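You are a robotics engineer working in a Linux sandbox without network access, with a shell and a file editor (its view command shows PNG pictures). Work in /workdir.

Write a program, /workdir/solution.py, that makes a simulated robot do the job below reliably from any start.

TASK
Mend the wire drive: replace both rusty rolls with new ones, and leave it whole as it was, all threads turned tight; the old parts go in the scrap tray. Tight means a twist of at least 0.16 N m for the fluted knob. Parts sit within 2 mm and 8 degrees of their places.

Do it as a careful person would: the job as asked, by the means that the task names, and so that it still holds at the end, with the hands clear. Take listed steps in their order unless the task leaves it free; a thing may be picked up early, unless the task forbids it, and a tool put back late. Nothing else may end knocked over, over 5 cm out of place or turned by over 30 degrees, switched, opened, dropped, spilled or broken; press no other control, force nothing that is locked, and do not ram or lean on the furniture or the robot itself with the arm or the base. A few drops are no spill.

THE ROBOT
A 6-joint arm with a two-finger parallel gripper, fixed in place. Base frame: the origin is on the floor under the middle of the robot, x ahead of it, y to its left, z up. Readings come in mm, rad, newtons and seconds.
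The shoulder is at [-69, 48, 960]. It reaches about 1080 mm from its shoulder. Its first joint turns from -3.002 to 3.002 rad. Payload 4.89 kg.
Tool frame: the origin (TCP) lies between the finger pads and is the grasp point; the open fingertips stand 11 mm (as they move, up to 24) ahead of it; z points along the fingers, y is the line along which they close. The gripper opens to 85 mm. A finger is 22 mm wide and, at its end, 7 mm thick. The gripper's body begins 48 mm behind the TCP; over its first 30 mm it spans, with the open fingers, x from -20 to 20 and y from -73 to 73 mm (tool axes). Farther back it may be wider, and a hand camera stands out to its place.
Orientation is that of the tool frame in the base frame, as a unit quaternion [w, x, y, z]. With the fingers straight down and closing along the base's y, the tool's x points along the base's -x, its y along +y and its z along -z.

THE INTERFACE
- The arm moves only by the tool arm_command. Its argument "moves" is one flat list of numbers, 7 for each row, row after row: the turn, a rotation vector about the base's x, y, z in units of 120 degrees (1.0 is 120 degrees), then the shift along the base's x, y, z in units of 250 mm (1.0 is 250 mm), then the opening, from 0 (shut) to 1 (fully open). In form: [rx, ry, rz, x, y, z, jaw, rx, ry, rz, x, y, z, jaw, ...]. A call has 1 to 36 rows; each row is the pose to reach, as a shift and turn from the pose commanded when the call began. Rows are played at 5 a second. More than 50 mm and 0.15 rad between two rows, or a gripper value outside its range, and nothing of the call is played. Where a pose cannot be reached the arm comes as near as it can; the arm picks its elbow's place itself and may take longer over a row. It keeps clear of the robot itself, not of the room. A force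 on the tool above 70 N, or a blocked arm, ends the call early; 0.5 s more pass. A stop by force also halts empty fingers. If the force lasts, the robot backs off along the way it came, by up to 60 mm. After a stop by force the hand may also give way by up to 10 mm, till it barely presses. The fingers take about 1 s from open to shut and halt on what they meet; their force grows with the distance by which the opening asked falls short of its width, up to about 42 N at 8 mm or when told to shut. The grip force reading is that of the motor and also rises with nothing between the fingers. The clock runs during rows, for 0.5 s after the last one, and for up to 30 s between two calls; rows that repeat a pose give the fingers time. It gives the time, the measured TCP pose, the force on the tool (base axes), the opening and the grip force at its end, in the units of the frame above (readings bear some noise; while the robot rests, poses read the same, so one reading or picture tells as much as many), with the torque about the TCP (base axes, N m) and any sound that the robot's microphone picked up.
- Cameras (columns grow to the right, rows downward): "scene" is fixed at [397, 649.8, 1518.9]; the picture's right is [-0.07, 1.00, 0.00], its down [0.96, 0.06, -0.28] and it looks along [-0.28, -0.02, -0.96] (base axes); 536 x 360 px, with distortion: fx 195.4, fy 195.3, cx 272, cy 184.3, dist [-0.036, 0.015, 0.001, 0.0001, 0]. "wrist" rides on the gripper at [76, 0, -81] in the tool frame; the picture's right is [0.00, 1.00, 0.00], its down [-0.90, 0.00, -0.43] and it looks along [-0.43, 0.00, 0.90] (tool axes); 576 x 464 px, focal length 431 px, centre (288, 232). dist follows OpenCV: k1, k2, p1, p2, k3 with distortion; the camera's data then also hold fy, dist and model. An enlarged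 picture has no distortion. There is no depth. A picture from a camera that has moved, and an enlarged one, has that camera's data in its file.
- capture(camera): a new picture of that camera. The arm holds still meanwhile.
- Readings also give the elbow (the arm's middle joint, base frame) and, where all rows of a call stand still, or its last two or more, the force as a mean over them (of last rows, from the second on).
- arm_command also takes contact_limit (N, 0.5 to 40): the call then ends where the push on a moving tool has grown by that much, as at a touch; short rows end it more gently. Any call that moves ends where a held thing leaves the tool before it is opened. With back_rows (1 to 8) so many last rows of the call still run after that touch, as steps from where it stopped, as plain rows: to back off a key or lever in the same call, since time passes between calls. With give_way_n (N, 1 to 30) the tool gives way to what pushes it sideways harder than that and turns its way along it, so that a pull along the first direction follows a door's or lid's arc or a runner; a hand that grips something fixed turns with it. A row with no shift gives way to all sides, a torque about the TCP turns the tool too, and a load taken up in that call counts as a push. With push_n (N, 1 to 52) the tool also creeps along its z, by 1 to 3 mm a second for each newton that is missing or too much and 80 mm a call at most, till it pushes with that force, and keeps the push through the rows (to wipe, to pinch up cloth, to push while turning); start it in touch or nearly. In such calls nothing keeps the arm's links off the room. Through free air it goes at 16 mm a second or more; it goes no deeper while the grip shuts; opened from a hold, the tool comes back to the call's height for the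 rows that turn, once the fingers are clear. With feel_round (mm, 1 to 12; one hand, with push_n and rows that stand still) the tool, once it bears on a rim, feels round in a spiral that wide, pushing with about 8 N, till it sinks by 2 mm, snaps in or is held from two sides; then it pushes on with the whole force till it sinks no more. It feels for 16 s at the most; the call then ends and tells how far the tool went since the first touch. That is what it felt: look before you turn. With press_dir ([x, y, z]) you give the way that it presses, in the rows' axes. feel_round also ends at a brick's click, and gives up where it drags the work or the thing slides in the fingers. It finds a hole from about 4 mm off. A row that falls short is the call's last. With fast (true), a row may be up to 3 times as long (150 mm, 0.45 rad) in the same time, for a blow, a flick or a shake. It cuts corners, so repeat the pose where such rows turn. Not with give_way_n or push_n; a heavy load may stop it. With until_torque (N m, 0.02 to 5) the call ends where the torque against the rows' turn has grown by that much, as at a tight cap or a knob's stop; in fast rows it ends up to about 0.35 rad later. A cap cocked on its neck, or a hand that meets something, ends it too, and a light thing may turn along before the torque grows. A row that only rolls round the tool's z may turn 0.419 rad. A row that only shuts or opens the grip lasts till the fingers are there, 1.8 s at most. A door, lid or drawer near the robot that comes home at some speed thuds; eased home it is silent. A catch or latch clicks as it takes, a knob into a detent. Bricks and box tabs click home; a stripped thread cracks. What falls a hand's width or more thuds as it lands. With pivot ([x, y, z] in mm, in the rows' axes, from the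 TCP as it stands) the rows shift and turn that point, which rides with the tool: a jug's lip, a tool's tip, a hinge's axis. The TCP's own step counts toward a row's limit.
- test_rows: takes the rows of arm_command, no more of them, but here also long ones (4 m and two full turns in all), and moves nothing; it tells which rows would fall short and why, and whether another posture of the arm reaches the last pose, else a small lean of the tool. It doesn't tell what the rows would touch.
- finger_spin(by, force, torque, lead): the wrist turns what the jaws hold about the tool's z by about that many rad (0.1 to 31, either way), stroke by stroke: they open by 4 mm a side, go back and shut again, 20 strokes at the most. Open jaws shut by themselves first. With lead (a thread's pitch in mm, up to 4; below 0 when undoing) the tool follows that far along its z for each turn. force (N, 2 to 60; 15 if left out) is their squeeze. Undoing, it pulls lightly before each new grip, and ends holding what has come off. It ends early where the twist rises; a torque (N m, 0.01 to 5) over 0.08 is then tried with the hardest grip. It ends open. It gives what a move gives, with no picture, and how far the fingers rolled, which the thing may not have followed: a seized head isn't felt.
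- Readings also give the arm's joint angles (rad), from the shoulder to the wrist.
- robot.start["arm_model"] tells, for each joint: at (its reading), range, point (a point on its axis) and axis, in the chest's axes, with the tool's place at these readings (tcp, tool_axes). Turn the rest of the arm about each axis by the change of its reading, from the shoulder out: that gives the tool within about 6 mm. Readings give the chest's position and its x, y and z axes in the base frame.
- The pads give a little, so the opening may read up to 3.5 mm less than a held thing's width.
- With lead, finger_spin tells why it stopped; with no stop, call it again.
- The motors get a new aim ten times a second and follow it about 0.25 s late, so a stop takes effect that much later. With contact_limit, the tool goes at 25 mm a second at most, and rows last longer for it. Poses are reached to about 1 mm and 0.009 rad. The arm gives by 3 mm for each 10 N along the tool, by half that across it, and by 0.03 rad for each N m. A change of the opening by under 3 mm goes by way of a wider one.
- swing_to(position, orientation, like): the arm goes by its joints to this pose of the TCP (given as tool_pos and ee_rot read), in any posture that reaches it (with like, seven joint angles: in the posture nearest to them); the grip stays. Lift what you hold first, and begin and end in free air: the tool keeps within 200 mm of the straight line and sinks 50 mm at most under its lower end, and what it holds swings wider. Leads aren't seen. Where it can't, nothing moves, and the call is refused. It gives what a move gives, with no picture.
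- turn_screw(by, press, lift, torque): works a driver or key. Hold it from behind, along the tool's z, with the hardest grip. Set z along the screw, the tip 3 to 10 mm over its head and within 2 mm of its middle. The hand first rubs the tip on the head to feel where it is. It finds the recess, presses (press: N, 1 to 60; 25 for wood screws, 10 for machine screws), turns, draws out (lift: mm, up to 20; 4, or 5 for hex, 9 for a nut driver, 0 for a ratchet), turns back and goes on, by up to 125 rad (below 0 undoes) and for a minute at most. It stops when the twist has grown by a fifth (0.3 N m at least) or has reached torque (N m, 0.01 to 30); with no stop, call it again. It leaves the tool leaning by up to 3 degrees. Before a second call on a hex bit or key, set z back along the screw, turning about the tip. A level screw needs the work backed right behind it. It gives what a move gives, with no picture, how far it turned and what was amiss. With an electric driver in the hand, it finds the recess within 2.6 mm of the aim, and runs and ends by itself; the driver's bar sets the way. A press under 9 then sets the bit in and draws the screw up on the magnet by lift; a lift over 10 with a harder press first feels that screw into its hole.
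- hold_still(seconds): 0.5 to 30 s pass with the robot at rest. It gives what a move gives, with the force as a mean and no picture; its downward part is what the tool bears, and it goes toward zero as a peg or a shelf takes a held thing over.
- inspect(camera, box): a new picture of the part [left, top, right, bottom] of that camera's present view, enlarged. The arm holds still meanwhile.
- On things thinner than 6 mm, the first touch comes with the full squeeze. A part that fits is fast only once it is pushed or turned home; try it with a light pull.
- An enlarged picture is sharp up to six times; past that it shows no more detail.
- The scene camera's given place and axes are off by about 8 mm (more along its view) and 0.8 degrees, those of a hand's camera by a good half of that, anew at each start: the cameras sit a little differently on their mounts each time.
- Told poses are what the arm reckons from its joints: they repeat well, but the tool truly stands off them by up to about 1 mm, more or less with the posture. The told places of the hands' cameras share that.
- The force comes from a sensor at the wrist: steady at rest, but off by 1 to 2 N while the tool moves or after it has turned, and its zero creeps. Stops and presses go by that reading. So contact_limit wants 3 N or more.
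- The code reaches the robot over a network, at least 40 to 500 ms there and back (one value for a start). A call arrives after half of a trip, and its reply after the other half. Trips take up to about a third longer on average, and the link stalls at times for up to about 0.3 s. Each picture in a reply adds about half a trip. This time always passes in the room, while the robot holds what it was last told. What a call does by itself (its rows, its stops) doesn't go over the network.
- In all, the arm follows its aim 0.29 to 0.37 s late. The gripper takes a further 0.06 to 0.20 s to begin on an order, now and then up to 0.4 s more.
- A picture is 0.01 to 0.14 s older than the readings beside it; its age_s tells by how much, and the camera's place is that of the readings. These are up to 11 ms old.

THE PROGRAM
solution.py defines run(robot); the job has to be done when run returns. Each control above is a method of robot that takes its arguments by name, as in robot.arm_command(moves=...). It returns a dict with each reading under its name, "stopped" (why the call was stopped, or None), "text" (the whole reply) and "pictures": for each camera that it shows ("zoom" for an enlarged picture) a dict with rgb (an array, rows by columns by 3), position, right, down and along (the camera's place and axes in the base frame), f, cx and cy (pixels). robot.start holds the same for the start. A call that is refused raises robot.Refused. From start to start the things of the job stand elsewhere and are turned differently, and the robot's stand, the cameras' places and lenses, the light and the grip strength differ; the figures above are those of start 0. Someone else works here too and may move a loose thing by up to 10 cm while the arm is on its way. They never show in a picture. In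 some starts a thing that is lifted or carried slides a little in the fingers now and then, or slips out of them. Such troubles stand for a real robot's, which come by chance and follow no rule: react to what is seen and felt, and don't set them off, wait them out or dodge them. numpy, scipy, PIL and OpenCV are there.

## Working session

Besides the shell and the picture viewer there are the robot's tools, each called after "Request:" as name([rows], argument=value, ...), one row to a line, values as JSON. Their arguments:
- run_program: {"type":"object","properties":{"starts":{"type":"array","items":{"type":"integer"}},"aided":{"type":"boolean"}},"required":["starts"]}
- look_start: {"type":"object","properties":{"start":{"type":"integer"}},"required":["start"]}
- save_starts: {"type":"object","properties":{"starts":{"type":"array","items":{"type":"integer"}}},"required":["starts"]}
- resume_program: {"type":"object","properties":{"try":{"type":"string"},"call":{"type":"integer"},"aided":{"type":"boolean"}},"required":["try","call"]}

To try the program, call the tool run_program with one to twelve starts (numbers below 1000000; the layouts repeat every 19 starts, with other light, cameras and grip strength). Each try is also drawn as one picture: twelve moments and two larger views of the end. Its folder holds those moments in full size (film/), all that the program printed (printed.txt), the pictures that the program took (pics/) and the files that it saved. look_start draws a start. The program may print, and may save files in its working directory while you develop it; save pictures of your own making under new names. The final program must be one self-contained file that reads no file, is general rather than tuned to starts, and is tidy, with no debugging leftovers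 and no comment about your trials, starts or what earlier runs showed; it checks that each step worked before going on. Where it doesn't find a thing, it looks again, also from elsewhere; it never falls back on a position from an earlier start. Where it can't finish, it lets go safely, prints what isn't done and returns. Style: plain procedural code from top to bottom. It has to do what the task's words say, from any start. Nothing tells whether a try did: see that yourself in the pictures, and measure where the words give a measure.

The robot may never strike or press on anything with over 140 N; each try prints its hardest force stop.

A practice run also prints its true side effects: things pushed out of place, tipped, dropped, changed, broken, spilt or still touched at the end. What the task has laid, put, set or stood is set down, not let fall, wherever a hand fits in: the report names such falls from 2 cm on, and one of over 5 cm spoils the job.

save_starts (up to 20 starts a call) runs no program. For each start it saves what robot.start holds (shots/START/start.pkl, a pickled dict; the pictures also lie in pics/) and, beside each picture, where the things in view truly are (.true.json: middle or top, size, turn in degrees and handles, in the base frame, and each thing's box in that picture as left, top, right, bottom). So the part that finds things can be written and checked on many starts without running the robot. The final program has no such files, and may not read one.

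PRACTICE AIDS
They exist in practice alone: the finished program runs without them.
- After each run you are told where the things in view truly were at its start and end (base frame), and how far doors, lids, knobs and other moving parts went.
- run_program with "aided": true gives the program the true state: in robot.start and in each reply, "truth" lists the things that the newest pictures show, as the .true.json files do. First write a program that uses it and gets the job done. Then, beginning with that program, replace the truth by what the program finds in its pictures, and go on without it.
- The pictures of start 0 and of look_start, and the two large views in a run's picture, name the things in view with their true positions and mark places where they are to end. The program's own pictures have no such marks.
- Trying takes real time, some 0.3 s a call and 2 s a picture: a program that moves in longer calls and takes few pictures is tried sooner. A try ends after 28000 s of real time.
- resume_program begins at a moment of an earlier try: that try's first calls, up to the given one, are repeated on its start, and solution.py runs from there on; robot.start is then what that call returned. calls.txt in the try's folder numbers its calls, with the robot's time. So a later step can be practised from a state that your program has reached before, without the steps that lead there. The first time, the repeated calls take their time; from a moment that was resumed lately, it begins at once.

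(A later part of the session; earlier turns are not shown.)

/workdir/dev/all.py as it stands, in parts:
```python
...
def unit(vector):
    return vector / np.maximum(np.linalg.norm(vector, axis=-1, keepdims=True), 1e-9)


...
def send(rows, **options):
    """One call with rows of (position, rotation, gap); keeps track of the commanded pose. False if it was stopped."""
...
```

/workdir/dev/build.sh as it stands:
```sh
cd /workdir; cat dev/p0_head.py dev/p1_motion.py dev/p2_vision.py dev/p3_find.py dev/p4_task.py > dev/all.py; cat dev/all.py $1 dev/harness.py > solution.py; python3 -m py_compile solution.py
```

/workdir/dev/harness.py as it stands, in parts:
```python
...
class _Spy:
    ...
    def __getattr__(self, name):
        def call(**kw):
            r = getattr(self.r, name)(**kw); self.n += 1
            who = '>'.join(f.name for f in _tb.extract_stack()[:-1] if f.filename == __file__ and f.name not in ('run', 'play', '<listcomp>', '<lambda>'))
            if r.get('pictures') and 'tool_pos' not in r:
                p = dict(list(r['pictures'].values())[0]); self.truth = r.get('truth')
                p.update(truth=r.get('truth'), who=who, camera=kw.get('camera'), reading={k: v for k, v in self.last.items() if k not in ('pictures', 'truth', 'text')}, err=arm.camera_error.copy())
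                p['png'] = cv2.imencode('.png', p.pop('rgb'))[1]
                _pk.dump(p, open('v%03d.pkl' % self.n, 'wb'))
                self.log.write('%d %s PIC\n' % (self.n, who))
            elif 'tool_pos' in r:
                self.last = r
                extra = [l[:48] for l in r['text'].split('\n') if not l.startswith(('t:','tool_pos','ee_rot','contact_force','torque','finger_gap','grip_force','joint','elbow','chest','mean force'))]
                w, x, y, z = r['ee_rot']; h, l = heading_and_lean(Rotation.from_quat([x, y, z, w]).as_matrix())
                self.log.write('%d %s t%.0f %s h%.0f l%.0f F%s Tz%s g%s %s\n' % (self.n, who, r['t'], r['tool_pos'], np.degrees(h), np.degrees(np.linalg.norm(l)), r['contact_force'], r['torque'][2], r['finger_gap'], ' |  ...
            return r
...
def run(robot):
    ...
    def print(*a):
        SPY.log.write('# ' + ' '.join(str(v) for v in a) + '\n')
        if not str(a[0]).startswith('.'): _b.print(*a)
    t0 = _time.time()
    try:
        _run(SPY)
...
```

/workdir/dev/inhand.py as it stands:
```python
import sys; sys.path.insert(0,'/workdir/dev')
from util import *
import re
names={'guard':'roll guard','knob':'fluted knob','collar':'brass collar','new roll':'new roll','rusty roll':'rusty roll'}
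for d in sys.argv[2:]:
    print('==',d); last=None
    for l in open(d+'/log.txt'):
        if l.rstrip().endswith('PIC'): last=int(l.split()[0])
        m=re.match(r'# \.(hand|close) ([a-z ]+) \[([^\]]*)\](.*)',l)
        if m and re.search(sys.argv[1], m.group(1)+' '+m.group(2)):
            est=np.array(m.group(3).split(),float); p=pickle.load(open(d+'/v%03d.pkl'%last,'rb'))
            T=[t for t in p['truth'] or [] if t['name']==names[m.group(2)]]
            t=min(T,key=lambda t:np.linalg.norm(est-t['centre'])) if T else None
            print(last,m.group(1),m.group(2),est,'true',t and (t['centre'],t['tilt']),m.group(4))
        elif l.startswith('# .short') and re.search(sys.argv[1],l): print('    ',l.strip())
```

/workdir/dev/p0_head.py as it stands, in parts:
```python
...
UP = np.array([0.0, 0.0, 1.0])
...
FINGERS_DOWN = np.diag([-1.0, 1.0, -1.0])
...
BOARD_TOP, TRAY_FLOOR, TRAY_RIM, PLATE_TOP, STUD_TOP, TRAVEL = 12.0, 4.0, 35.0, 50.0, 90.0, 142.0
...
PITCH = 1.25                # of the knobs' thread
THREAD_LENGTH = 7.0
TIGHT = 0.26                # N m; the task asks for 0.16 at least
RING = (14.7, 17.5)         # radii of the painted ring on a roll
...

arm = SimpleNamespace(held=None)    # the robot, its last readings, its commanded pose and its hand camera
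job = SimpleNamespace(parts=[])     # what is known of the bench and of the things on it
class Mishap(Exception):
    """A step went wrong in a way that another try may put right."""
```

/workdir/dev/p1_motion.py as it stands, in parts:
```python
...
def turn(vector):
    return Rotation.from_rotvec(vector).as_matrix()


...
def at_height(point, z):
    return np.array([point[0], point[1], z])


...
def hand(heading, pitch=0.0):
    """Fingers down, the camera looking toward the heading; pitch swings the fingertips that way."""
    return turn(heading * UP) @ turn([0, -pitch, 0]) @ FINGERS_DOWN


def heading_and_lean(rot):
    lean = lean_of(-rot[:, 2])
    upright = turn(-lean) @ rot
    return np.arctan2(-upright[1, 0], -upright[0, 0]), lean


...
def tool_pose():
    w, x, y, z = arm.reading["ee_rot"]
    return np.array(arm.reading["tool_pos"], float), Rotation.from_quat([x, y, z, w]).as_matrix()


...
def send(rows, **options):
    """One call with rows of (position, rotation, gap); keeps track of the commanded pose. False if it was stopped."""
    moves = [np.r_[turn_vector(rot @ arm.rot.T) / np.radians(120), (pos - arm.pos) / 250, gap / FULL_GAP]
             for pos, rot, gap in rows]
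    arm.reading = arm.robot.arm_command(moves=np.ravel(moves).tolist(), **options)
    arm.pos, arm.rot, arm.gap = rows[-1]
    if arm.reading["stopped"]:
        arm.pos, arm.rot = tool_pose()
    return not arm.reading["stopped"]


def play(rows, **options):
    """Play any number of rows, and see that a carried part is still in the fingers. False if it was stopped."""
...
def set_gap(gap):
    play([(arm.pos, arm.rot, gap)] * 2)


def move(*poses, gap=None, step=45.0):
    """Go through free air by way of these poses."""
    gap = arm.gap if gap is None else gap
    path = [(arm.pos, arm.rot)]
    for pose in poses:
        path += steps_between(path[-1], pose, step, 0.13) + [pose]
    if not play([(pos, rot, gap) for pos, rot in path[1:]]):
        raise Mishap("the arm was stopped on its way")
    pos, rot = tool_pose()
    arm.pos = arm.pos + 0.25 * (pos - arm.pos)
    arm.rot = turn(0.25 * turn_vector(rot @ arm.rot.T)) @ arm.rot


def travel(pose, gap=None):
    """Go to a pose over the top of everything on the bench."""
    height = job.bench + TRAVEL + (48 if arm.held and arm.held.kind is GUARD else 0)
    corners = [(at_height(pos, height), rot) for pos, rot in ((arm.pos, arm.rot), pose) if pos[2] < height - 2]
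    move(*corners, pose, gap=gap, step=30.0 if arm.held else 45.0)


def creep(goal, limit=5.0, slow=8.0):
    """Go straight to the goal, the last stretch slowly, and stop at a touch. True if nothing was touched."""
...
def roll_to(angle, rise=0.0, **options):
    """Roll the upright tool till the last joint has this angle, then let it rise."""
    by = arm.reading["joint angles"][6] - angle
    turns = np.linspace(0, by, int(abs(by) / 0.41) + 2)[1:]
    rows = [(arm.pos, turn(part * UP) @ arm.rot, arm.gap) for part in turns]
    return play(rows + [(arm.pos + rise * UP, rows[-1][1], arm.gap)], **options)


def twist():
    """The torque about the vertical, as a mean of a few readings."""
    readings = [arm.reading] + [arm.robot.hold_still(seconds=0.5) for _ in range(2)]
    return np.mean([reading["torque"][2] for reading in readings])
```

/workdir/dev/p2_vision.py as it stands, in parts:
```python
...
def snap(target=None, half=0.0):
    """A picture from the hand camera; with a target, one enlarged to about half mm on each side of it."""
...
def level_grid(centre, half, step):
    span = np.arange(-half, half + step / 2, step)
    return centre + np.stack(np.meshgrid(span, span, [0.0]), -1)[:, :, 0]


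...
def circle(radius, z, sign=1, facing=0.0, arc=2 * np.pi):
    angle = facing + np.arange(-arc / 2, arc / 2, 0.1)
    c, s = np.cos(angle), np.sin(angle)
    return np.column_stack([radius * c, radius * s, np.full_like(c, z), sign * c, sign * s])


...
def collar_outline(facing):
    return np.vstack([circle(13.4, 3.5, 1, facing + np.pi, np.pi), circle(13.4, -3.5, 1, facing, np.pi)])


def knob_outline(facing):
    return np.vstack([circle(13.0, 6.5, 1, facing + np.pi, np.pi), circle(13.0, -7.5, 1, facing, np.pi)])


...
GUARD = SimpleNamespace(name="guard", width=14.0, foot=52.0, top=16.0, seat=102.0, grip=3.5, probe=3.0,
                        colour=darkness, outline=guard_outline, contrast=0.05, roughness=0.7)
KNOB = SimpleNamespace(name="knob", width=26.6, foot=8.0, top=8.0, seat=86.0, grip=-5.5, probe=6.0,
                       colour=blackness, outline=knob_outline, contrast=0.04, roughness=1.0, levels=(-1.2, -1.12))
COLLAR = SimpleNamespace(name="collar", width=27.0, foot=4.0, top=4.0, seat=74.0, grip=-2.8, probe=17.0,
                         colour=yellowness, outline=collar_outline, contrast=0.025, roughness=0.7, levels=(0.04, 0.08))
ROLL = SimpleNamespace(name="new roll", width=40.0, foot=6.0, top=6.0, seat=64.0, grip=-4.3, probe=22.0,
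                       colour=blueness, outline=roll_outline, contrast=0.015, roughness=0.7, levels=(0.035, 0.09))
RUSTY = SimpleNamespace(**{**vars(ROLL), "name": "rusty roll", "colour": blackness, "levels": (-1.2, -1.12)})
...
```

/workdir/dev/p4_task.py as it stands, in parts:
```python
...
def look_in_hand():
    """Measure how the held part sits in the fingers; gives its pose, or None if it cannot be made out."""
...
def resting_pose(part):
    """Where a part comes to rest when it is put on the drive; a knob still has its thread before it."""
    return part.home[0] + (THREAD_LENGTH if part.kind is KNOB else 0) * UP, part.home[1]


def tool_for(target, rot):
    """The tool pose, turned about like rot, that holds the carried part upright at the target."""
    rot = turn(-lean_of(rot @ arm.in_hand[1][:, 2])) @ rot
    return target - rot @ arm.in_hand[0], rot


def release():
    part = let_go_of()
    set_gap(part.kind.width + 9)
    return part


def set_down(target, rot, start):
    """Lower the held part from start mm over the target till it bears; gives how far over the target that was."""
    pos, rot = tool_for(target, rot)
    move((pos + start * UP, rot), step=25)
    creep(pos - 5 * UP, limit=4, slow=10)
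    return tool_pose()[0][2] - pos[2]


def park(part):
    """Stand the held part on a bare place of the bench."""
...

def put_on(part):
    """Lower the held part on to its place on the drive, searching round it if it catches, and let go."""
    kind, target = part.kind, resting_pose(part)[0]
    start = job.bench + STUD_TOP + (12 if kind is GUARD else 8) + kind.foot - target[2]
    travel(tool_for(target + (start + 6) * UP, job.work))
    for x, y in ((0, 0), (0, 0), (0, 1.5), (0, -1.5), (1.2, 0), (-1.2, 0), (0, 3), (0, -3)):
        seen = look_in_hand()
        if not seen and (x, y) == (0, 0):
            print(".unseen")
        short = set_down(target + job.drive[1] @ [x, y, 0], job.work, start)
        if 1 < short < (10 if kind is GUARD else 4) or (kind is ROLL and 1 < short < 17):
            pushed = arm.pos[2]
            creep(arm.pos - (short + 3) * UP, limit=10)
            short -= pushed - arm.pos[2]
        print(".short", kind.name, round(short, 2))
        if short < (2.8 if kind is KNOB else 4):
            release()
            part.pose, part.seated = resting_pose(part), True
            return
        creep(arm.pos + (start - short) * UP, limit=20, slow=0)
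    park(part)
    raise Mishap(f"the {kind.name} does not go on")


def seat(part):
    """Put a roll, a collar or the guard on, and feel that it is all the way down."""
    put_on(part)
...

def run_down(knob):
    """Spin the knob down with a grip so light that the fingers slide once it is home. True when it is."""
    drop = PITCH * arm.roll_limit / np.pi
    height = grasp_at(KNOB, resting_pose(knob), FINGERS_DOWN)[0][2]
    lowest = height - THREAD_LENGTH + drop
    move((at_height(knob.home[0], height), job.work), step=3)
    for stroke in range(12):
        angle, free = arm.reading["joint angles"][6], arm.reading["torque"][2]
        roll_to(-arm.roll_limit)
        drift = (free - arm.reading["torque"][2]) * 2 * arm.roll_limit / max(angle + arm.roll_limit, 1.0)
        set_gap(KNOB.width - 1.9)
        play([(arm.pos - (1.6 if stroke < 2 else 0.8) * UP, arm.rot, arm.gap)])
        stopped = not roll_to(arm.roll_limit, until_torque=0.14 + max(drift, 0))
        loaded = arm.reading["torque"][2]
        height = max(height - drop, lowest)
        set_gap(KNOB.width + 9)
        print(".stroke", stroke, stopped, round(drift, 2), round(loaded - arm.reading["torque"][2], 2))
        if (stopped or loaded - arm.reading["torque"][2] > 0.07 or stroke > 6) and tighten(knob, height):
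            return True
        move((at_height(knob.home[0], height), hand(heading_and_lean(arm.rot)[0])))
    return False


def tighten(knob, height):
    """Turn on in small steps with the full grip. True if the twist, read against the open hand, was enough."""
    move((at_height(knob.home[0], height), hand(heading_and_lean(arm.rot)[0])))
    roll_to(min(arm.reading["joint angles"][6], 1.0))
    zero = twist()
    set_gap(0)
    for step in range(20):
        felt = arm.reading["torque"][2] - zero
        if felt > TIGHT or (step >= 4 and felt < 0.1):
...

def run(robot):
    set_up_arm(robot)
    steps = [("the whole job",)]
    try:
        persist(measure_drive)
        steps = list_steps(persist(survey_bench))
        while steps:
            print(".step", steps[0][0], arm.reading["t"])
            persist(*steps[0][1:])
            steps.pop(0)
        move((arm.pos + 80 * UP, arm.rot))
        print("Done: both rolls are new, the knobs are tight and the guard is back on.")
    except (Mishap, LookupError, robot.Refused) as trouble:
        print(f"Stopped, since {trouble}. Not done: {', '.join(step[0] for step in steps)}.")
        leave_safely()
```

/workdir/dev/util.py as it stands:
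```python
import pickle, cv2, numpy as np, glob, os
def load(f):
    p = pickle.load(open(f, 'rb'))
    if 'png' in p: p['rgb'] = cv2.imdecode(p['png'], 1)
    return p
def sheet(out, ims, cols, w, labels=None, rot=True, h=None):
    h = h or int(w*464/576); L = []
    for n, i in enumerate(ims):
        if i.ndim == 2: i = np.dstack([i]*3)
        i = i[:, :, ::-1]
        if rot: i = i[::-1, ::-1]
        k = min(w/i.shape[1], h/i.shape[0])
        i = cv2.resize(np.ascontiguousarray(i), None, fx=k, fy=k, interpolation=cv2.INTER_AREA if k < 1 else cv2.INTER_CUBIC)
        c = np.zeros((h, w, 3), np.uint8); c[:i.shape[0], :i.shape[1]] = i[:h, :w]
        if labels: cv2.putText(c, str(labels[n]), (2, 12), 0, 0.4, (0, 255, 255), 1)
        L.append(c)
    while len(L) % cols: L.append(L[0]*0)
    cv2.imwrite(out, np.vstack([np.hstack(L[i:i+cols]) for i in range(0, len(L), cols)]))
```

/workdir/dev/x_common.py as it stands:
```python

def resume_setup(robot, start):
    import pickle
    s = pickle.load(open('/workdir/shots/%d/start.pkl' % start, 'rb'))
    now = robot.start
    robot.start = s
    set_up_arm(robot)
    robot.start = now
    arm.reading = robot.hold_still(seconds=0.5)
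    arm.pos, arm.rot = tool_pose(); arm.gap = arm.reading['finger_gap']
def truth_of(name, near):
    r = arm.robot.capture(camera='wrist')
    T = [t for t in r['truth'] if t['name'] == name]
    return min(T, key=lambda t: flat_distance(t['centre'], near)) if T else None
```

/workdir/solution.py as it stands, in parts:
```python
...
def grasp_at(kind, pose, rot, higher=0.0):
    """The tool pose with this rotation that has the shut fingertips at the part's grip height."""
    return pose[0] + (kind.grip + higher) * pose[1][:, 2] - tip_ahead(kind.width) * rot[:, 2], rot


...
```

```bash
cd /workdir; python3 - <<'E'
import re
def sub(f, a, b):
    s=open(f).read(); assert s.count(a)==1, (f, a, s.count(a)); open(f,'w').write(s.replace(a,b))
def func(f, name, new):
    s=open(f).read(); m=re.search(r'^def %s\(.*?(?=^\S)' % name, s+'\n#', re.S|re.M)
    m=re.search(r'^def %s\(.*?\n(?=\n\n\S)' % name, s+'\n\n#', re.S|re.M); assert m, name
    open(f,'w').write(s[:m.start()]+new.strip('\n')+'\n'+s[m.end():])
open('dev/ed.py','w').write('''import re
def sub(f, a, b):
    f='/workdir/dev/'+f; s=open(f).read(); assert s.count(a)==1, (f, a, s.count(a)); open(f,'w').write(s.replace(a,b))
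def func(f, name, new):
    f='/workdir/dev/'+f; s=open(f).read()
    m=re.search(r'^def %s\\(.*?\\n(?=\\n\\n\\S)' % name, s+'#', re.S|re.M); assert m, name
    open(f,'w').write(s[:m.start()]+(new.strip('\\n')+'\\n'+s[m.end():] if new else s[m.end()+2:]))
''')
import sys; sys.path.insert(0,'dev')
from ed import *
sub('p2_vision.py','circle(13.4, 3.5, 1, facing + np.pi, np.pi), circle(13.4, -3.5, 1, facing, np.pi)','circle(13.3, 3.2, 1, facing + np.pi, np.pi), circle(13.5, -4.2, 1, facing, np.pi)')
sub('p2_vision.py','circle(13.0, 6.5, 1, facing + np.pi, np.pi), circle(13.0, -7.5, 1, facing, np.pi)','circle(12.6, 5.2, 1, facing + np.pi, np.pi), circle(13.2, -7.5, 1, facing, np.pi)')
sub('p1_motion.py','''    arm.pos = arm.pos + 0.25 * (pos - arm.pos)
''','''    arm.pos = pos if np.linalg.norm(pos - arm.pos) > 1.8 else arm.pos + 0.25 * (pos - arm.pos)
''')
sub('p1_motion.py','''    if arm.reading["stopped"]:
        arm.pos''','''    arm.snapped |= "heard: snap" in arm.reading["text"]
    if arm.reading["stopped"] or "push_n" in options:
        arm.pos''')
sub('p0_head.py','SimpleNamespace(held=None) ','SimpleNamespace(held=None, snapped=False) ')
sub('p0_head.py','TIGHT = 0.26 ','TIGHT = 0.27 ')
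func('p4_task.py','put_on','''
def put_on(part):
    """Lower the held part on to its place on the drive, feeling round for it if it catches, and let go."""
    kind, target = part.kind, resting_pose(part)[0]
    start = job.bench + STUD_TOP + (12 if kind is GUARD else 8) + kind.foot - target[2]
    travel(tool_for(target + (start + 6) * UP, job.work))
    for _ in range(4):
        if not look_in_hand():
            print(".unseen")
        arm.snapped = False
        short = set_down(target, job.work, start)
        print(".short", kind.name, round(short, 2), arm.snapped)
        if short > 1.5 and not arm.snapped:
            short -= tool_pose()[0][2]
            play([(arm.pos, arm.rot, arm.gap)] * 2, push_n=10, feel_round=4)
            short += tool_pose()[0][2]
            print(".short", kind.name, "felt", round(short, 2), arm.snapped)
        if arm.snapped or short < (0.5 if kind is GUARD else 1.5):
            release()
            part.pose, part.seated = resting_pose(part), True
            return
        creep(arm.pos + (start - short) * UP, limit=20, slow=0)
        move((arm.pos + 6 * UP, arm.rot))
    park(part)
    raise Mishap(f"the {kind.name} does not go on")
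''')
func('p4_task.py','run_down','''
def run_down(knob):
    """Spin the knob down with a grip so light that the fingers slide once it is home, then tighten it."""
    drop = PITCH * arm.roll_limit / np.pi
    height = grasp_at(KNOB, resting_pose(knob), FINGERS_DOWN)[0][2]
    lowest = height - THREAD_LENGTH + drop
    move((at_height(knob.home[0], height), job.work), step=3)
    drift = torque_drift()
    for stroke in range(12):
        roll_to(-arm.roll_limit)
        set_gap(KNOB.width - 1.9)
        play([(arm.pos - (1.6 if stroke < 2 else 0.8) * UP, arm.rot, arm.gap)])
        stopped = not roll_to(arm.roll_limit, until_torque=0.14 + 2 * arm.roll_limit * max(drift, 0))
        loaded = arm.reading["torque"][2]
        set_gap(KNOB.width + 9)
        home = stopped or loaded - arm.reading["torque"][2] > 0.07 or stroke > 6
        print(".stroke", stroke, stopped, round(drift, 3), round(loaded - arm.reading["torque"][2], 2))
        height = max(height - drop, lowest)
        move((at_height(knob.home[0], height), hand(heading_and_lean(arm.rot)[0])))
        if home and tighten(drift):
            return True
    return False


def torque_drift():
    """How much the torque reading of the empty hand changes for each rad of the last joint."""
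    roll_to(1.0)
    before = twist()
    roll_to(-1.0)
    return (before - twist()) / 2
''')
func('p4_task.py','tighten','''
def tighten(drift):
    """Turn on in small steps with the full grip. True if the twist, against that of the open hand, was enough twice."""
    roll_to(-1.0)
    zero, felt = twist(), [0.0]
    set_gap(0)
    for step in range(30):
        play([(arm.pos, turn(-0.07 * UP) @ arm.rot, 0)])
        zero += 0.07 * drift
        felt.append(arm.reading["torque"][2] - zero)
        if sorted(felt)[-2] > TIGHT or (step > 4 and max(felt) < 0.07):
            break
    set_gap(KNOB.width + 9)
    zero_shift = twist() - zero
    print(".tight", np.round(felt[1:], 2).tolist(), round(zero_shift, 2))
    return sorted(felt)[-2] - zero_shift > 0.8 * TIGHT
''')
s=open('dev/harness.py').read()
s=s.replace('''        if not str(a[0]).startswith('.'): _b.print(*a)
''','''        if not str(a[0]).startswith('.'): _b.print(*a)
        if str(a[0]).startswith(('.step', 'Trying')): _save_state()
''')
s=s.replace("if f.filename == __file__ and f.name not in ('run', 'play', '<listcomp>', '<lambda>')","if f.filename == __file__ and f.name not in ('run', 'play', 'send', 'persist', 'bring', '<genexpr>', '<listcomp>', '<lambda>')")
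s=s.replace('''def run(robot):
    global print''','''_KINDS = {k.name: k for k in (GUARD, KNOB, COLLAR, ROLL, RUSTY)}
class _P(_pk.Pickler):
    def persistent_id(self, o):
        if isinstance(o, _Spy): return 'robot'
        if isinstance(o, SimpleNamespace) and any(o is k for k in _KINDS.values()): return o.name
class _U(_pk.Unpickler):
    def persistent_load(self, n): return SPY if n == 'robot' else _KINDS[n]
def _save_state():
    with open('state%03d.pk' % SPY.n, 'wb') as f:
        j = dict(vars(job)); j.pop('grid', None); _P(f).dump(({k: v for k, v in vars(arm).items() if k not in ('camera', 'reading')}, j))
def restore(path, start):
    a, j = _U(open(path, 'rb')).load(); vars(arm).update(a); vars(job).update(j)
    job.grid = level_grid(job.drive[0], 500, 4.0)
    arm.reading = SPY.hold_still(seconds=0.5); arm.camera = snap()
def run(robot):
    global print''')
open('dev/harness.py','w').write(s)
E
bash dev/build.sh; grep -c . solution.py
```

```text
1011
```

Request:
run_program(starts=[0,1,2,3,5,7,8,10,11,12,14,18], aided=true)

```text
start 0: the program ran to its end; ended at 926 s after 414 calls; force stops 0; side effects: none; picture: runs/015_start0/film.png
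truly, at the start (base frame, mm): new roll middle [673.0, 777.0, 758.0], turned 176.0 degrees; new roll middle [718.0, 619.0, 753.0], turned 156.0 degrees; roll guard middle [635.0, 470.0, 824.0], turned -90.0 degrees; roll scrap top [640.0, 240.0, 744.0], turned -90.0 degrees
truly, at the end (base frame, mm): brass collar middle [635.0, 502.0, 814.0], turned -132.0 degrees; new roll middle [635.0, 502.0, 804.0], turned -15.0 degrees; fluted knob middle [635.0, 502.0, 826.0], turned -80.0 degrees; roll guard middle [635.0, 470.0, 824.0], turned -90.0 degrees; rusty roll middle [664.0, 255.0, 750.0], turned 180.0 degrees; rusty roll middle [619.0, 228.0, 750.0], turned 180.0 degrees; roll scrap top [640.0, 240.0, 744.0], turned -90.0 degrees; scrap tray middle [640.0, 240.0, 757.0], turned -90.0 degrees; leaflet middle [964.0, 534.0, 873.0], turned -84.0 degrees; green roll board middle [706.0, 743.0, 752.0], turned -96.0 degrees
Done: both rolls are new, the knobs are tight and the guard is back on.
real 823 s, cpu 6 s

start 1: the program ran to its end; ended at 821 s after 422 calls; force stops 0; side effects: none; picture: runs/015_start1/film.png
truly, at the start (base frame, mm): new roll middle [498.0, 535.0, 754.0], turned -155.0 degrees; new roll middle [482.0, 741.0, 758.0], turned 87.0 degrees; roll guard middle [535.0, 420.0, 824.0], turned -90.0 degrees; roll scrap top [540.0, 190.0, 744.0], turned -90.0 degrees; scrap tray middle [540.0, 190.0, 757.0], turned -90.0 degrees
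truly, at the end (base frame, mm): brass collar middle [535.0, 452.0, 814.0], turned -92.0 degrees; new roll middle [535.0, 452.0, 804.0], turned 106.0 degrees; fluted knob middle [535.0, 452.0, 826.0], turned -81.0 degrees; roll guard middle [535.0, 420.0, 824.0], turned -90.0 degrees; rusty roll middle [563.0, 205.0, 750.0], turned 180.0 degrees; rusty roll middle [520.0, 177.0, 750.0], turned 180.0 degrees; roll scrap top [540.0, 190.0, 744.0], turned -90.0 degrees; scrap tray middle [540.0, 190.0, 757.0], turned -90.0 degrees; leaflet middle [843.0, 344.0, 873.0], turned -73.0 degrees; green roll board middle [517.0, 681.0, 752.0], turned -61.0 degrees
Done: both rolls are new, the knobs are tight and the guard is back on.
real 756 s, cpu 7 s

start 2: the program ran to its end; ended at 808 s after 424 calls; force stops 0; side effects: none; picture: runs/015_start2/film.png
truly, at the start (base frame, mm): new roll middle [641.0, 608.0, 758.0], turned 167.0 degrees; new roll middle [564.0, 627.0, 758.0], turned 141.0 degrees; roll guard middle [585.0, 320.0, 824.0], turned -90.0 degrees; rusty roll middle [585.0, 288.0, 804.0], turned -90.0 degrees; roll scrap top [590.0, 90.0, 744.0], turned -90.0 degrees
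truly, at the end (base frame, mm): new roll middle [585.0, 288.0, 804.0], turned -143.0 degrees; brass collar middle [585.0, 352.0, 814.0], turned -92.0 degrees; new roll middle [585.0, 352.0, 804.0], turned 150.0 degrees; fluted knob middle [585.0, 352.0, 826.0], turned -77.0 degrees; roll guard middle [585.0, 320.0, 824.0], turned -90.0 degrees; rusty roll middle [615.0, 105.0, 750.0], turned -176.0 degrees; rusty roll middle [570.0, 77.0, 750.0], turned -180.0 degrees; roll scrap top [590.0, 90.0, 744.0], turned -90.0 degrees; scrap tray middle [590.0, 90.0, 757.0], turned -90.0 degrees; green roll board middle [656.0, 541.0, 752.0], turned -84.0 degrees; leaflet middle [934.0, 348.0, 873.0], turned -84.0 degrees
Trying again: the new roll is no longer where it was.
Done: both rolls are new, the knobs are tight and the guard is back on.
real 760 s, cpu 6 s

start 3: the program ran to its end; ended at 983 s after 440 calls; force stops 0; side effects: none; picture: runs/015_start3/film.png
truly, at the start (base frame, mm): new roll middle [48.0, 892.0, 758.0], turned -24.0 degrees; new roll middle [156.0, 634.0, 746.0], turned -18.0 degrees; roll guard middle [187.0, 711.0, 824.0], turned -45.0 degrees; roll scrap top [354.0, 552.0, 744.0], turned -45.0 degrees; scrap tray middle [354.0, 552.0, 757.0], turned -45.0 degrees
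truly, at the end (base frame, mm): new roll middle [165.0, 733.0, 804.0], turned 30.0 degrees; brass collar middle [165.0, 733.0, 814.0], turned -52.0 degrees; fluted knob middle [165.0, 733.0, 826.0], turned -29.0 degrees; roll guard middle [187.0, 711.0, 824.0], turned -45.0 degrees; rusty roll middle [360.0, 579.0, 750.0], turned -135.0 degrees; scrap tray middle [354.0, 552.0, 757.0], turned -45.0 degrees; leaflet middle [457.0, 845.0, 873.0], turned -55.0 degrees; green roll board middle [4.0, 872.0, 752.0], turned -15.0 degrees
Trying again: the new roll left the fingers.
Done: both rolls are new, the knobs are tight and the guard is back on.
real 851 s, cpu 7 s

start 5: the program ran to its end; ended at 788 s after 419 calls; force stops 0; side effects: none; picture: runs/015_start5/film.png
truly, at the start (base frame, mm): new roll middle [519.0, 600.0, 746.0], turned 21.0 degrees; new roll middle [619.0, 586.0, 760.0], turned -96.0 degrees; roll guard middle [635.0, 370.0, 824.0], turned -90.0 degrees; roll scrap top [640.0, 140.0, 744.0], turned -90.0 degrees
truly, at the end (base frame, mm): new roll middle [635.0, 402.0, 804.0], turned 31.0 degrees; brass collar middle [635.0, 402.0, 814.0], turned -41.0 degrees; fluted knob middle [635.0, 402.0, 826.0], turned -82.0 degrees; roll guard middle [635.0, 370.0, 824.0], turned -90.0 degrees; rusty roll middle [664.0, 154.0, 750.0], turned 180.0 degrees; rusty roll middle [621.0, 126.0, 750.0], turned 180.0 degrees; roll scrap top [640.0, 140.0, 744.0], turned -90.0 degrees; scrap tray middle [640.0, 140.0, 757.0], turned -90.0 degrees; leaflet middle [952.0, 267.0, 873.0], turned -79.0 degrees; green roll board middle [720.0, 656.0, 752.0], turned -89.0 degrees
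Done: both rolls are new, the knobs are tight and the guard is back on.
real 713 s, cpu 6 s

start 7: the program ran to its end; ended at 759 s after 418 calls; force stops 0; side effects: none; picture: runs/015_start7/film.png
truly, at the start (base frame, mm): new roll middle [515.0, 511.0, 761.0], turned -10.0 degrees; new roll middle [399.0, 620.0, 758.0], turned -105.0 degrees; roll guard middle [535.0, 370.0, 824.0], turned -90.0 degrees; roll scrap top [540.0, 140.0, 744.0], turned -90.0 degrees
truly, at the end (base frame, mm): brass collar middle [535.0, 402.0, 814.0], turned -42.0 degrees; new roll middle [535.0, 402.0, 804.0], turned -95.0 degrees; fluted knob middle [535.0, 402.0, 826.0], turned -77.0 degrees; roll guard middle [535.0, 370.0, 824.0], turned -90.0 degrees; scrap tray middle [540.0, 140.0, 757.0], turned -90.0 degrees; green roll board middle [500.0, 606.0, 752.0], turned -69.0 degrees; leaflet middle [869.0, 435.0, 873.0], turned -84.0 degrees
Done: both rolls are new, the knobs are tight and the guard is back on.
real 700 s, cpu 6 s

start 8: the program ran to its end; ended at 821 s after 414 calls; force stops 0; side effects: none; picture: runs/015_start8/film.png
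truly, at the start (base frame, mm): new roll middle [584.0, 808.0, 758.0], turned 26.0 degrees; new roll middle [560.0, 733.0, 758.0], turned -77.0 degrees; roll guard middle [635.0, 470.0, 824.0], turned -90.0 degrees; roll scrap top [640.0, 240.0, 744.0], turned -90.0 degrees
truly, at the end (base frame, mm): new roll middle [635.0, 502.0, 804.0], turned 26.0 degrees; brass collar middle [635.0, 502.0, 814.0], turned -44.0 degrees; fluted knob middle [635.0, 502.0, 826.0], turned -83.0 degrees; roll guard middle [635.0, 470.0, 824.0], turned -90.0 degrees; rusty roll middle [663.0, 254.0, 750.0], turned 180.0 degrees; rusty roll middle [619.0, 226.0, 750.0], turned 175.0 degrees; roll scrap top [640.0, 240.0, 744.0], turned -90.0 degrees; scrap tray middle [640.0, 240.0, 757.0], turned -90.0 degrees; green roll board middle [665.0, 711.0, 752.0], turned -88.0 degrees; leaflet middle [951.0, 497.0, 873.0], turned -88.0 degrees
Done: both rolls are new, the knobs are tight and the guard is back on.
real 721 s, cpu 7 s

start 10: the program ran to its end; ended at 836 s after 445 calls; force stops 0; side effects: none; picture: runs/015_start10/film.png
truly, at the start (base frame, mm): new roll middle [525.0, 559.0, 759.0], turned -54.0 degrees; new roll middle [432.0, 671.0, 746.0], turned 160.0 degrees; roll guard middle [535.0, 420.0, 824.0], turned -90.0 degrees; roll scrap top [540.0, 190.0, 744.0], turned -90.0 degrees
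truly, at the end (base frame, mm): brass collar middle [535.0, 452.0, 814.0], turned -136.0 degrees; new roll middle [535.0, 452.0, 804.0], turned 165.0 degrees; fluted knob middle [535.0, 452.0, 826.0], turned -91.0 degrees; roll guard middle [535.0, 420.0, 824.0], turned -90.0 degrees; rusty roll middle [519.0, 178.0, 750.0], turned 180.0 degrees; scrap tray middle [540.0, 190.0, 757.0], turned -90.0 degrees; green roll board middle [612.0, 650.0, 752.0], turned -78.0 degrees; leaflet middle [915.0, 324.0, 873.0], turned -90.0 degrees
Done: both rolls are new, the knobs are tight and the guard is back on.
real 770 s, cpu 7 s

start 11: the program ran to its end; ended at 890 s after 468 calls; force stops 0; side effects: none; picture: runs/015_start11/film.png
truly, at the start (base frame, mm): new roll middle [428.0, 488.0, 746.0], turned -46.0 degrees; new roll middle [471.0, 628.0, 746.0], turned 10.0 degrees; roll guard middle [535.0, 370.0, 824.0], turned -90.0 degrees; roll scrap top [540.0, 140.0, 744.0], turned -90.0 degrees
truly, at the end (base frame, mm): brass collar middle [535.0, 402.0, 814.0], turned 11.0 degrees; new roll middle [535.0, 402.0, 804.0], turned -76.0 degrees; fluted knob middle [535.0, 402.0, 826.0], turned -80.0 degrees; roll guard middle [535.0, 370.0, 824.0], turned -90.0 degrees; rusty roll middle [564.0, 155.0, 750.0], turned -180.0 degrees; rusty roll middle [520.0, 128.0, 750.0], turned -175.0 degrees; roll scrap top [540.0, 140.0, 744.0], turned -90.0 degrees; scrap tray middle [540.0, 140.0, 757.0], turned -90.0 degrees; green roll board middle [602.0, 615.0, 752.0], turned -92.0 degrees; leaflet middle [870.0, 443.0, 873.0], turned -95.0 degrees
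Trying again: the collar left the fingers.
Trying again: the collar left the fingers.
Trying again: the new roll is no longer where it was.
Done: both rolls are new, the knobs are tight and the guard is back on.
real 807 s, cpu 7 s

start 12: the program ran to its end; ended at 794 s after 412 calls; force stops 0; side effects: none; picture: runs/015_start12/film.png
truly, at the start (base frame, mm): new roll middle [251.0, 592.0, 746.0], turned 31.0 degrees; new roll middle [69.0, 750.0, 746.0], turned 11.0 degrees; roll guard middle [329.0, 640.0, 824.0], turned -45.0 degrees; roll scrap top [495.0, 481.0, 744.0], turned -45.0 degrees; scrap tray middle [495.0, 481.0, 757.0], turned -45.0 degrees
truly, at the end (base frame, mm): brass collar middle [306.0, 662.0, 814.0], turned -51.0 degrees; new roll middle [306.0, 663.0, 804.0], turned 35.0 degrees; fluted knob middle [306.0, 663.0, 826.0], turned 30.0 degrees; roll guard middle [329.0, 640.0, 824.0], turned -45.0 degrees; rusty roll middle [503.0, 507.0, 750.0], turned -135.0 degrees; rusty roll middle [491.0, 457.0, 750.0], turned -135.0 degrees; roll scrap top [495.0, 481.0, 744.0], turned -45.0 degrees; scrap tray middle [495.0, 481.0, 757.0], turned -45.0 degrees; green roll board middle [199.0, 848.0, 752.0], turned -45.0 degrees; leaflet middle [632.0, 786.0, 873.0], turned -50.0 degrees
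Done: both rolls are new, the knobs are tight and the guard is back on.
real 698 s, cpu 7 s

start 14: the program ran to its end; ended at 94 s after 60 calls; force stops 0; side effects: roll guard on the floor; picture: runs/015_start14/film.png
truly, at the start (base frame, mm): new roll middle [481.0, 518.0, 753.0], turned 131.0 degrees; new roll middle [496.0, 582.0, 753.0], turned -112.0 degrees; roll guard middle [535.0, 320.0, 824.0], turned -90.0 degrees; rusty roll middle [535.0, 352.0, 804.0], turned -90.0 degrees; roll scrap top [540.0, 90.0, 744.0], turned -90.0 degrees
truly, at the end (base frame, mm): new roll middle [481.0, 518.0, 753.0], turned 131.0 degrees; new roll middle [496.0, 582.0, 753.0], turned -112.0 degrees; fluted knob middle [535.0, 352.0, 826.0], turned -90.0 degrees; fluted knob middle [535.0, 288.0, 826.0], turned -90.0 degrees; rusty roll middle [535.0, 352.0, 804.0], turned -90.0 degrees; rusty roll middle [535.0, 288.0, 804.0], turned -90.0 degrees; roll scrap top [540.0, 90.0, 744.0], turned -90.0 degrees; scrap tray middle [540.0, 90.0, 757.0], turned -90.0 degrees; leaflet middle [905.0, 308.0, 873.0], turned -91.0 degrees
Trying again: the guard left the fingers.
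Stopped, since the guard was not found. Not done: take the guard off, take a knob off, take a knob off, take a collar off, take a collar off, scrap a rusty roll, scrap a rusty roll, fit a new roll, fit a new roll, put a collar back, put a collar back, screw a knob tight, screw a knob tight, put the guard back.
real 82 s, cpu 4 s

start 18: the program ran to its end; ended at 867 s after 427 calls; force stops 0; side effects: none; picture: runs/015_start18/film.png
truly, at the start (base frame, mm): new roll middle [537.0, 509.0, 753.0], turned -153.0 degrees; new roll middle [445.0, 669.0, 746.0], turned -56.0 degrees; brass collar middle [535.0, 338.0, 814.0], turned -90.0 degrees; roll guard middle [535.0, 370.0, 824.0], turned -90.0 degrees; rusty roll middle [535.0, 338.0, 804.0], turned -90.0 degrees; roll scrap top [540.0, 140.0, 744.0], turned -90.0 degrees; scrap tray middle [540.0, 140.0, 757.0], turned -90.0 degrees
truly, at the end (base frame, mm): brass collar middle [535.0, 402.0, 814.0], turned -44.0 degrees; new roll middle [535.0, 402.0, 804.0], turned -62.0 degrees; fluted knob middle [535.0, 402.0, 826.0], turned -91.0 degrees; roll guard middle [535.0, 370.0, 824.0], turned -90.0 degrees; rusty roll middle [563.0, 155.0, 750.0], turned -180.0 degrees; rusty roll middle [519.0, 127.0, 750.0], turned -180.0 degrees; roll scrap top [540.0, 140.0, 744.0], turned -90.0 degrees; scrap tray middle [540.0, 140.0, 757.0], turned -90.0 degrees; green roll board middle [625.0, 636.0, 752.0], turned -89.0 degrees; leaflet middle [882.0, 308.0, 873.0], turned -85.0 degrees
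Trying again: the new roll is no longer where it was.
Done: both rolls are new, the knobs are tight and the guard is back on.
real 767 s, cpu 7 s
```

```bash
cd /workdir; grep -B9 -A6 'Trying' runs/015_start14/log.txt | cut -c1-200; for s in 3 11; do echo == $s; grep -B5 -A1 'left the fingers' runs/015_start$s/log.txt | cut -c1-200; done; python3 dev/inhand.py 'close' runs/015_start3 runs/015_start11
```

```text
# .step take the guard off 34.7
20 pick>take_from_drive>travel>move t38 [535.0, 319.4, 889.1] h90 l0 F[-0.5, 0.3, 0.1] Tz0.0 g25.5 
21 pick>take_from_drive>creep t40 [535.4, 319.8, 870.3] h90 l0 F[-0.2, -0.1, -0.2] Tz0.0 g26.0 
22 pick>take_from_drive>set_gap t41 [535.3, 319.8, 870.3] h90 l0 F[0.1, -0.4, 0.0] Tz0.01 g14.0 
23 pick>take_from_drive>look_in_hand>snap PIC
# .hand guard [535.19 319.3  842.49] moved [0.19 0.09 0.16] [-0.  -0.3  0. ] 0.88
24 pick>take_from_drive>draw_off>creep t45 [535.6, 319.7, 916.7] h90 l0 F[0.3, 0.0, -0.7] Tz-0.05 g14.0 heard: pop
25 park>travel>move t48 [406.3, 191.3, 934.6] h90 l0 F[-0.8, -0.2, 0.4] Tz-0.01 g0.0 heard: thud, thud | stopped in row 11: the held thing left the tool;
26 park>travel>move t49 [407.3, 191.9, 933.9] h90 l0 F[0.3, -0.2, -0.3] Tz-0.03 g0.0 
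# Trying again: the guard left the fingers.
27 back_off>set_gap t50 [407.3, 191.9, 933.9] h90 l0 F[0.2, -0.4, -0.3] Tz-0.03 g8.1 
28 back_off>move t52 [407.3, 191.9, 933.9] h90 l0 F[0.1, -0.2, -0.1] Tz-0.03 g8.1 
29 pick>take_from_bench>locate>look_at>travel>move t55 [388.8, 190.0, 1013.3] h9 l14 F[0.3, -0.2, 1.8] Tz-0.06 g85.1 
30 pick>take_from_bench>locate>look_at>snap PIC
31 pick>take_from_bench>locate>look_at>travel>move t58 [366.7, 331.1, 1012.7] h30 l14 F[0.4, -0.5, 1.1] Tz-0.07 g85.1 
32 pick>take_from_bench>locate>look_at>snap PIC
== 3
179 pick>take_from_bench>creep t423 [153.5, 632.5, 765.7] h-140 l9 F[-0.5, 0.3, -0.1] Tz-0.01 g54.4 
180 pick>take_from_bench>set_gap t425 [153.6, 632.4, 765.7] h-140 l9 F[0.4, 0.0, 0.0] Tz0.0 g40.0 
181 pick>take_from_bench>move t427 [150.6, 630.2, 786.8] h-140 l9 F[-0.2, 0.2, -2.1] Tz-0.03 g40.0 
182 seat>put_on>travel>move t430 [169.7, 649.2, 881.7] h-167 l7 F[-0.4, 0.0, -0.1] Tz0.0 g0.0 heard: thud | stopped in row 11: the held thing left the tool;
183 seat>put_on>travel>move t431 [169.3, 648.8, 881.6] h-167 l7 F[-0.8, 0.3, -0.2] Tz-0.03 g0.0 
# Trying again: the new roll left the fingers.
184 back_off>set_gap t433 [169.3, 648.8, 881.6] h-167 l7 F[-0.7, 0.1, -0.4] Tz-0.02 g8.1 
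== 11
133 pick>take_from_drive>set_gap t276 [534.3, 402.3, 834.2] h90 l0 F[0.7, -0.2, -0.3] Tz-0.01 g26.8 
134 pick>take_from_drive>look_in_hand>snap PIC
# .hand collar [535.37 402.81 814.81] moved [-0.38 -1.13 -0.87] [ 0.  -1.1  0. ] 0.88
135 pick>take_from_drive>draw_off>creep t278 [534.1, 403.1, 856.3] h90 l0 F[-1.4, -0.4, -0.2] Tz-0.01 g0.0 stopped in row 6: the held thing left the tool; 
136 pick>take_from_drive>draw_off>creep t279 [534.1, 403.0, 856.3] h90 l0 F[-1.5, -0.3, 0.2] Tz-0.02 g0.0 
# Trying again: the collar left the fingers.
137 back_off>set_gap t280 [534.1, 403.0, 856.3] h90 l0 F[-1.7, 0.0, 0.3] Tz-0.02 g8.0 
--
142 pick>take_from_drive>look_in_hand>snap PIC
# .hand collar [535.38 402.94 814.77] moved [-0.51 -1.14 -0.82] [ 0.  -0.8  0. ] 0.89
143 pick>take_from_drive>draw_off>creep t289 [534.2, 401.9, 857.1] h90 l0 F[0.1, 0.1, -2.5] Tz-0.03 g26.8 
144 park>travel>move t292 [429.8, 297.0, 878.9] h90 l1 F[0.2, 0.3, -1.3] Tz-0.02 g0.0 heard: thud | stopped in row 10: the held thing left the tool;
145 park>travel>move t293 [429.8, 297.0, 878.9] h90 l1 F[0.2, 0.3, -1.4] Tz-0.01 g0.0 
# Trying again: the collar left the fingers.
146 back_off>set_gap t295 [429.8, 297.0, 878.9] h90 l1 F[-0.2, 0.8, -1.3] Tz-0.02 g8.0 
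== runs/015_start3
176 close new roll [156.6 634.5 746.2] true ([156.0, 634.0, 746.0], 0)  0.3 1.0
191 close new roll [151.2 631.9 746.2] true ([151.0, 631.0, 746.0], 0)  0.2 1.0
210 close new roll [ 48.1 891.7 758.8] true ([48.0, 892.0, 758.0], 0)  0.8 1.0
== runs/015_start11
153 close collar [433.2 295.7 744.4] true ([433.0, 295.0, 744.0], 0)  0.8 0.8046875
199 close new roll [427.8 488.3 746.1] true ([428.0, 488.0, 746.0], 0)  0.2 1.0
209 close new roll [440.  561.7 745.6] true ([440.0, 562.0, 746.0], 0)  0.1 1.0
228 close new roll [471.3 628.7 745.6] true ([471.0, 628.0, 746.0], 0)  0.2 1.0
```

View /workdir/runs/015_start14/film.png

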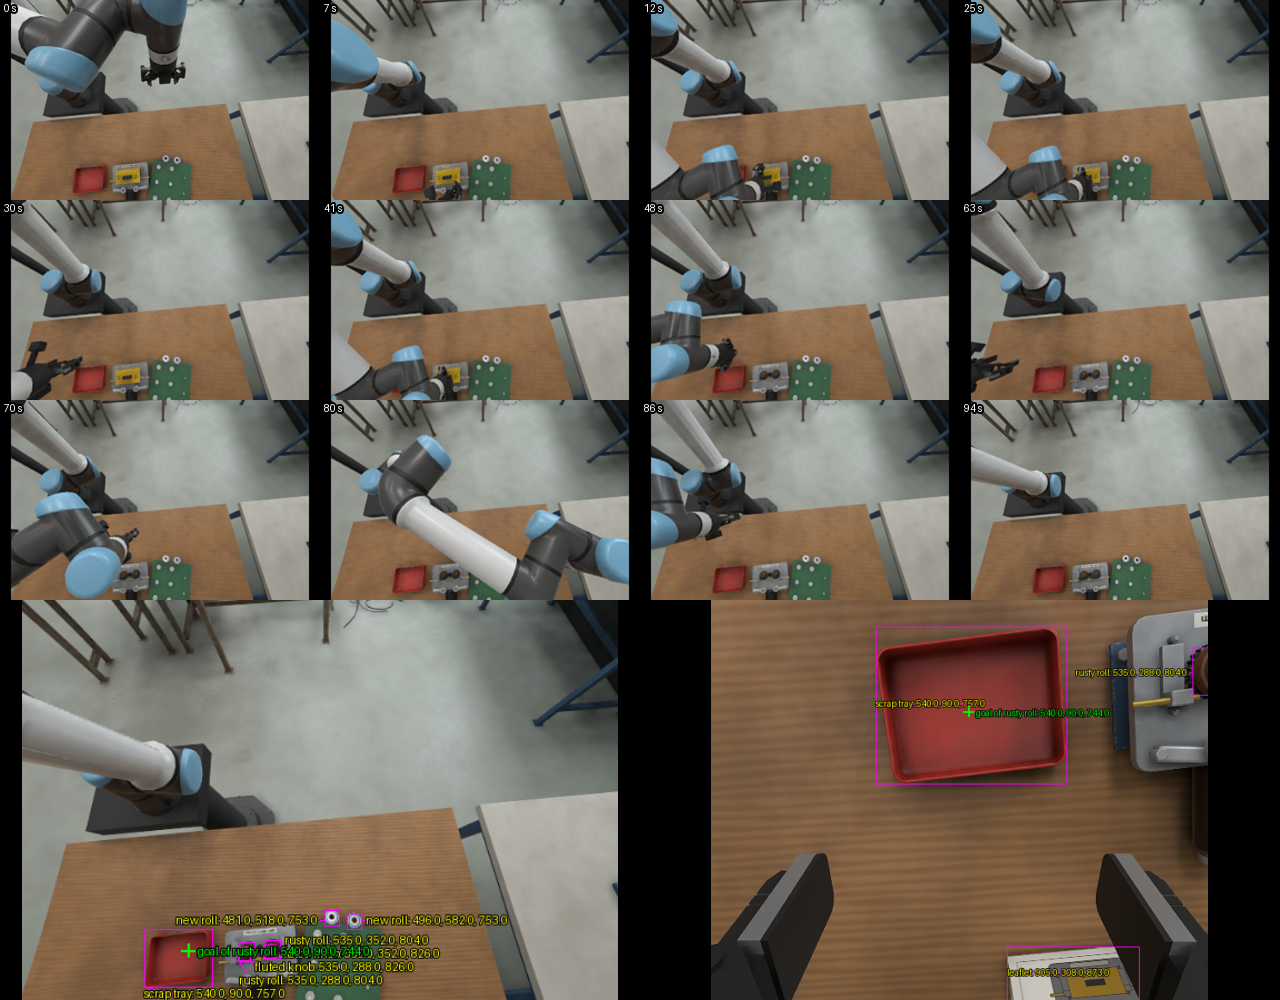

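```bash
cd /workdir; cat dev/x_common.py > dev/e8.py; cat >> dev/e8.py <<'E'
def run(robot):
    resume_setup(robot, 14)
    arm.gap = 0
    def show(tag):
        r = arm.reading
        T = [(t['centre'], t['tilt']) for c in ('scene',) for t in robot.capture(camera=c)['truth'] if t['name'] == 'roll guard']
        print(tag, 't%.1f' % r['t'], r['tool_pos'], r['finger_gap'], T, [l[:60] for l in r['text'].split('\n') if 'heard' in l or 'stop' in l])
    goal = np.array([355, 140, 934.0])
    send([(at_height(arm.pos, 934), arm.rot, 0)]); show('up')
    way = unit(goal - arm.pos)
    for i in range(9):
        ok = send([(arm.pos + 28*way, arm.rot, 0)]); show(i)
        if not ok or arm.reading['finger_gap'] < 5: break
    for i in range(2):
        arm.reading = robot.hold_still(seconds=0.5); show('after')
    print(truth_of('roll guard', arm.pos))
E
bash dev/build.sh dev/e8.py
```

```text
(no output)
```

Request:
resume_program(try="runs/015_start14", call=24, aided=true)

```text
start 14: the program ran to its end; ended at 56 s after 14 calls; force stops 0; side effects: none; picture: runs/016_start14/film.png
truly, at the start (base frame, mm): new roll middle [481.0, 518.0, 753.0], turned 131.0 degrees; new roll middle [496.0, 582.0, 753.0], turned -112.0 degrees; roll guard middle [535.0, 320.0, 824.0], turned -90.0 degrees; rusty roll middle [535.0, 352.0, 804.0], turned -90.0 degrees; roll scrap top [540.0, 90.0, 744.0], turned -90.0 degrees
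truly, at the end (base frame, mm): new roll middle [481.0, 518.0, 753.0], turned 131.0 degrees; brass collar middle [535.0, 352.0, 814.0], turned -90.0 degrees; new roll middle [496.0, 582.0, 753.0], turned -112.0 degrees; brass collar middle [535.0, 288.0, 814.0], turned -90.0 degrees; fluted knob middle [535.0, 352.0, 826.0], turned -90.0 degrees; fluted knob middle [535.0, 288.0, 826.0], turned -90.0 degrees; roll guard middle [398.0, 330.0, 769.0], turned -177.0 degrees; rusty roll middle [535.0, 352.0, 804.0], turned -90.0 degrees; rusty roll middle [535.0, 288.0, 804.0], turned -90.0 degrees; scrap tray middle [540.0, 90.0, 757.0], turned -90.0 degrees; green roll board middle [611.0, 529.0, 752.0], turned -103.0 degrees
up t47.4 [535.4, 319.4, 934.1] 14.0 [([535.0, 320.0, 888.0], 0)] []
0 t48.8 [515.6, 299.7, 933.9] 14.0 [([516.0, 300.0, 888.0], 0)] []
1 t50.3 [496.1, 280.0, 934.5] 10.9 [([403.0, 326.0, 774.0], 93)] []
2 t51.5 [495.7, 279.8, 934.0] 0.0 [([398.0, 330.0, 769.0], 90)] ['stopped in row 1: the held thing left the tool; the commande']
after t53.2 [496.0, 280.1, 934.3] 0.0 [([398.0, 330.0, 769.0], 90)] []
after t54.8 [496.0, 280.1, 934.3] 0.0 [([398.0, 330.0, 769.0], 90)] []
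{'name': 'roll guard', 'centre': [398.0, 330.0, 769.0], 'size': [120.0, 58.0, 68.0], 'yaw': -177.0, 'tilt': 90, 'foot_top_z': [740.0, 798.0]}
real 13 s, cpu 1 s
```

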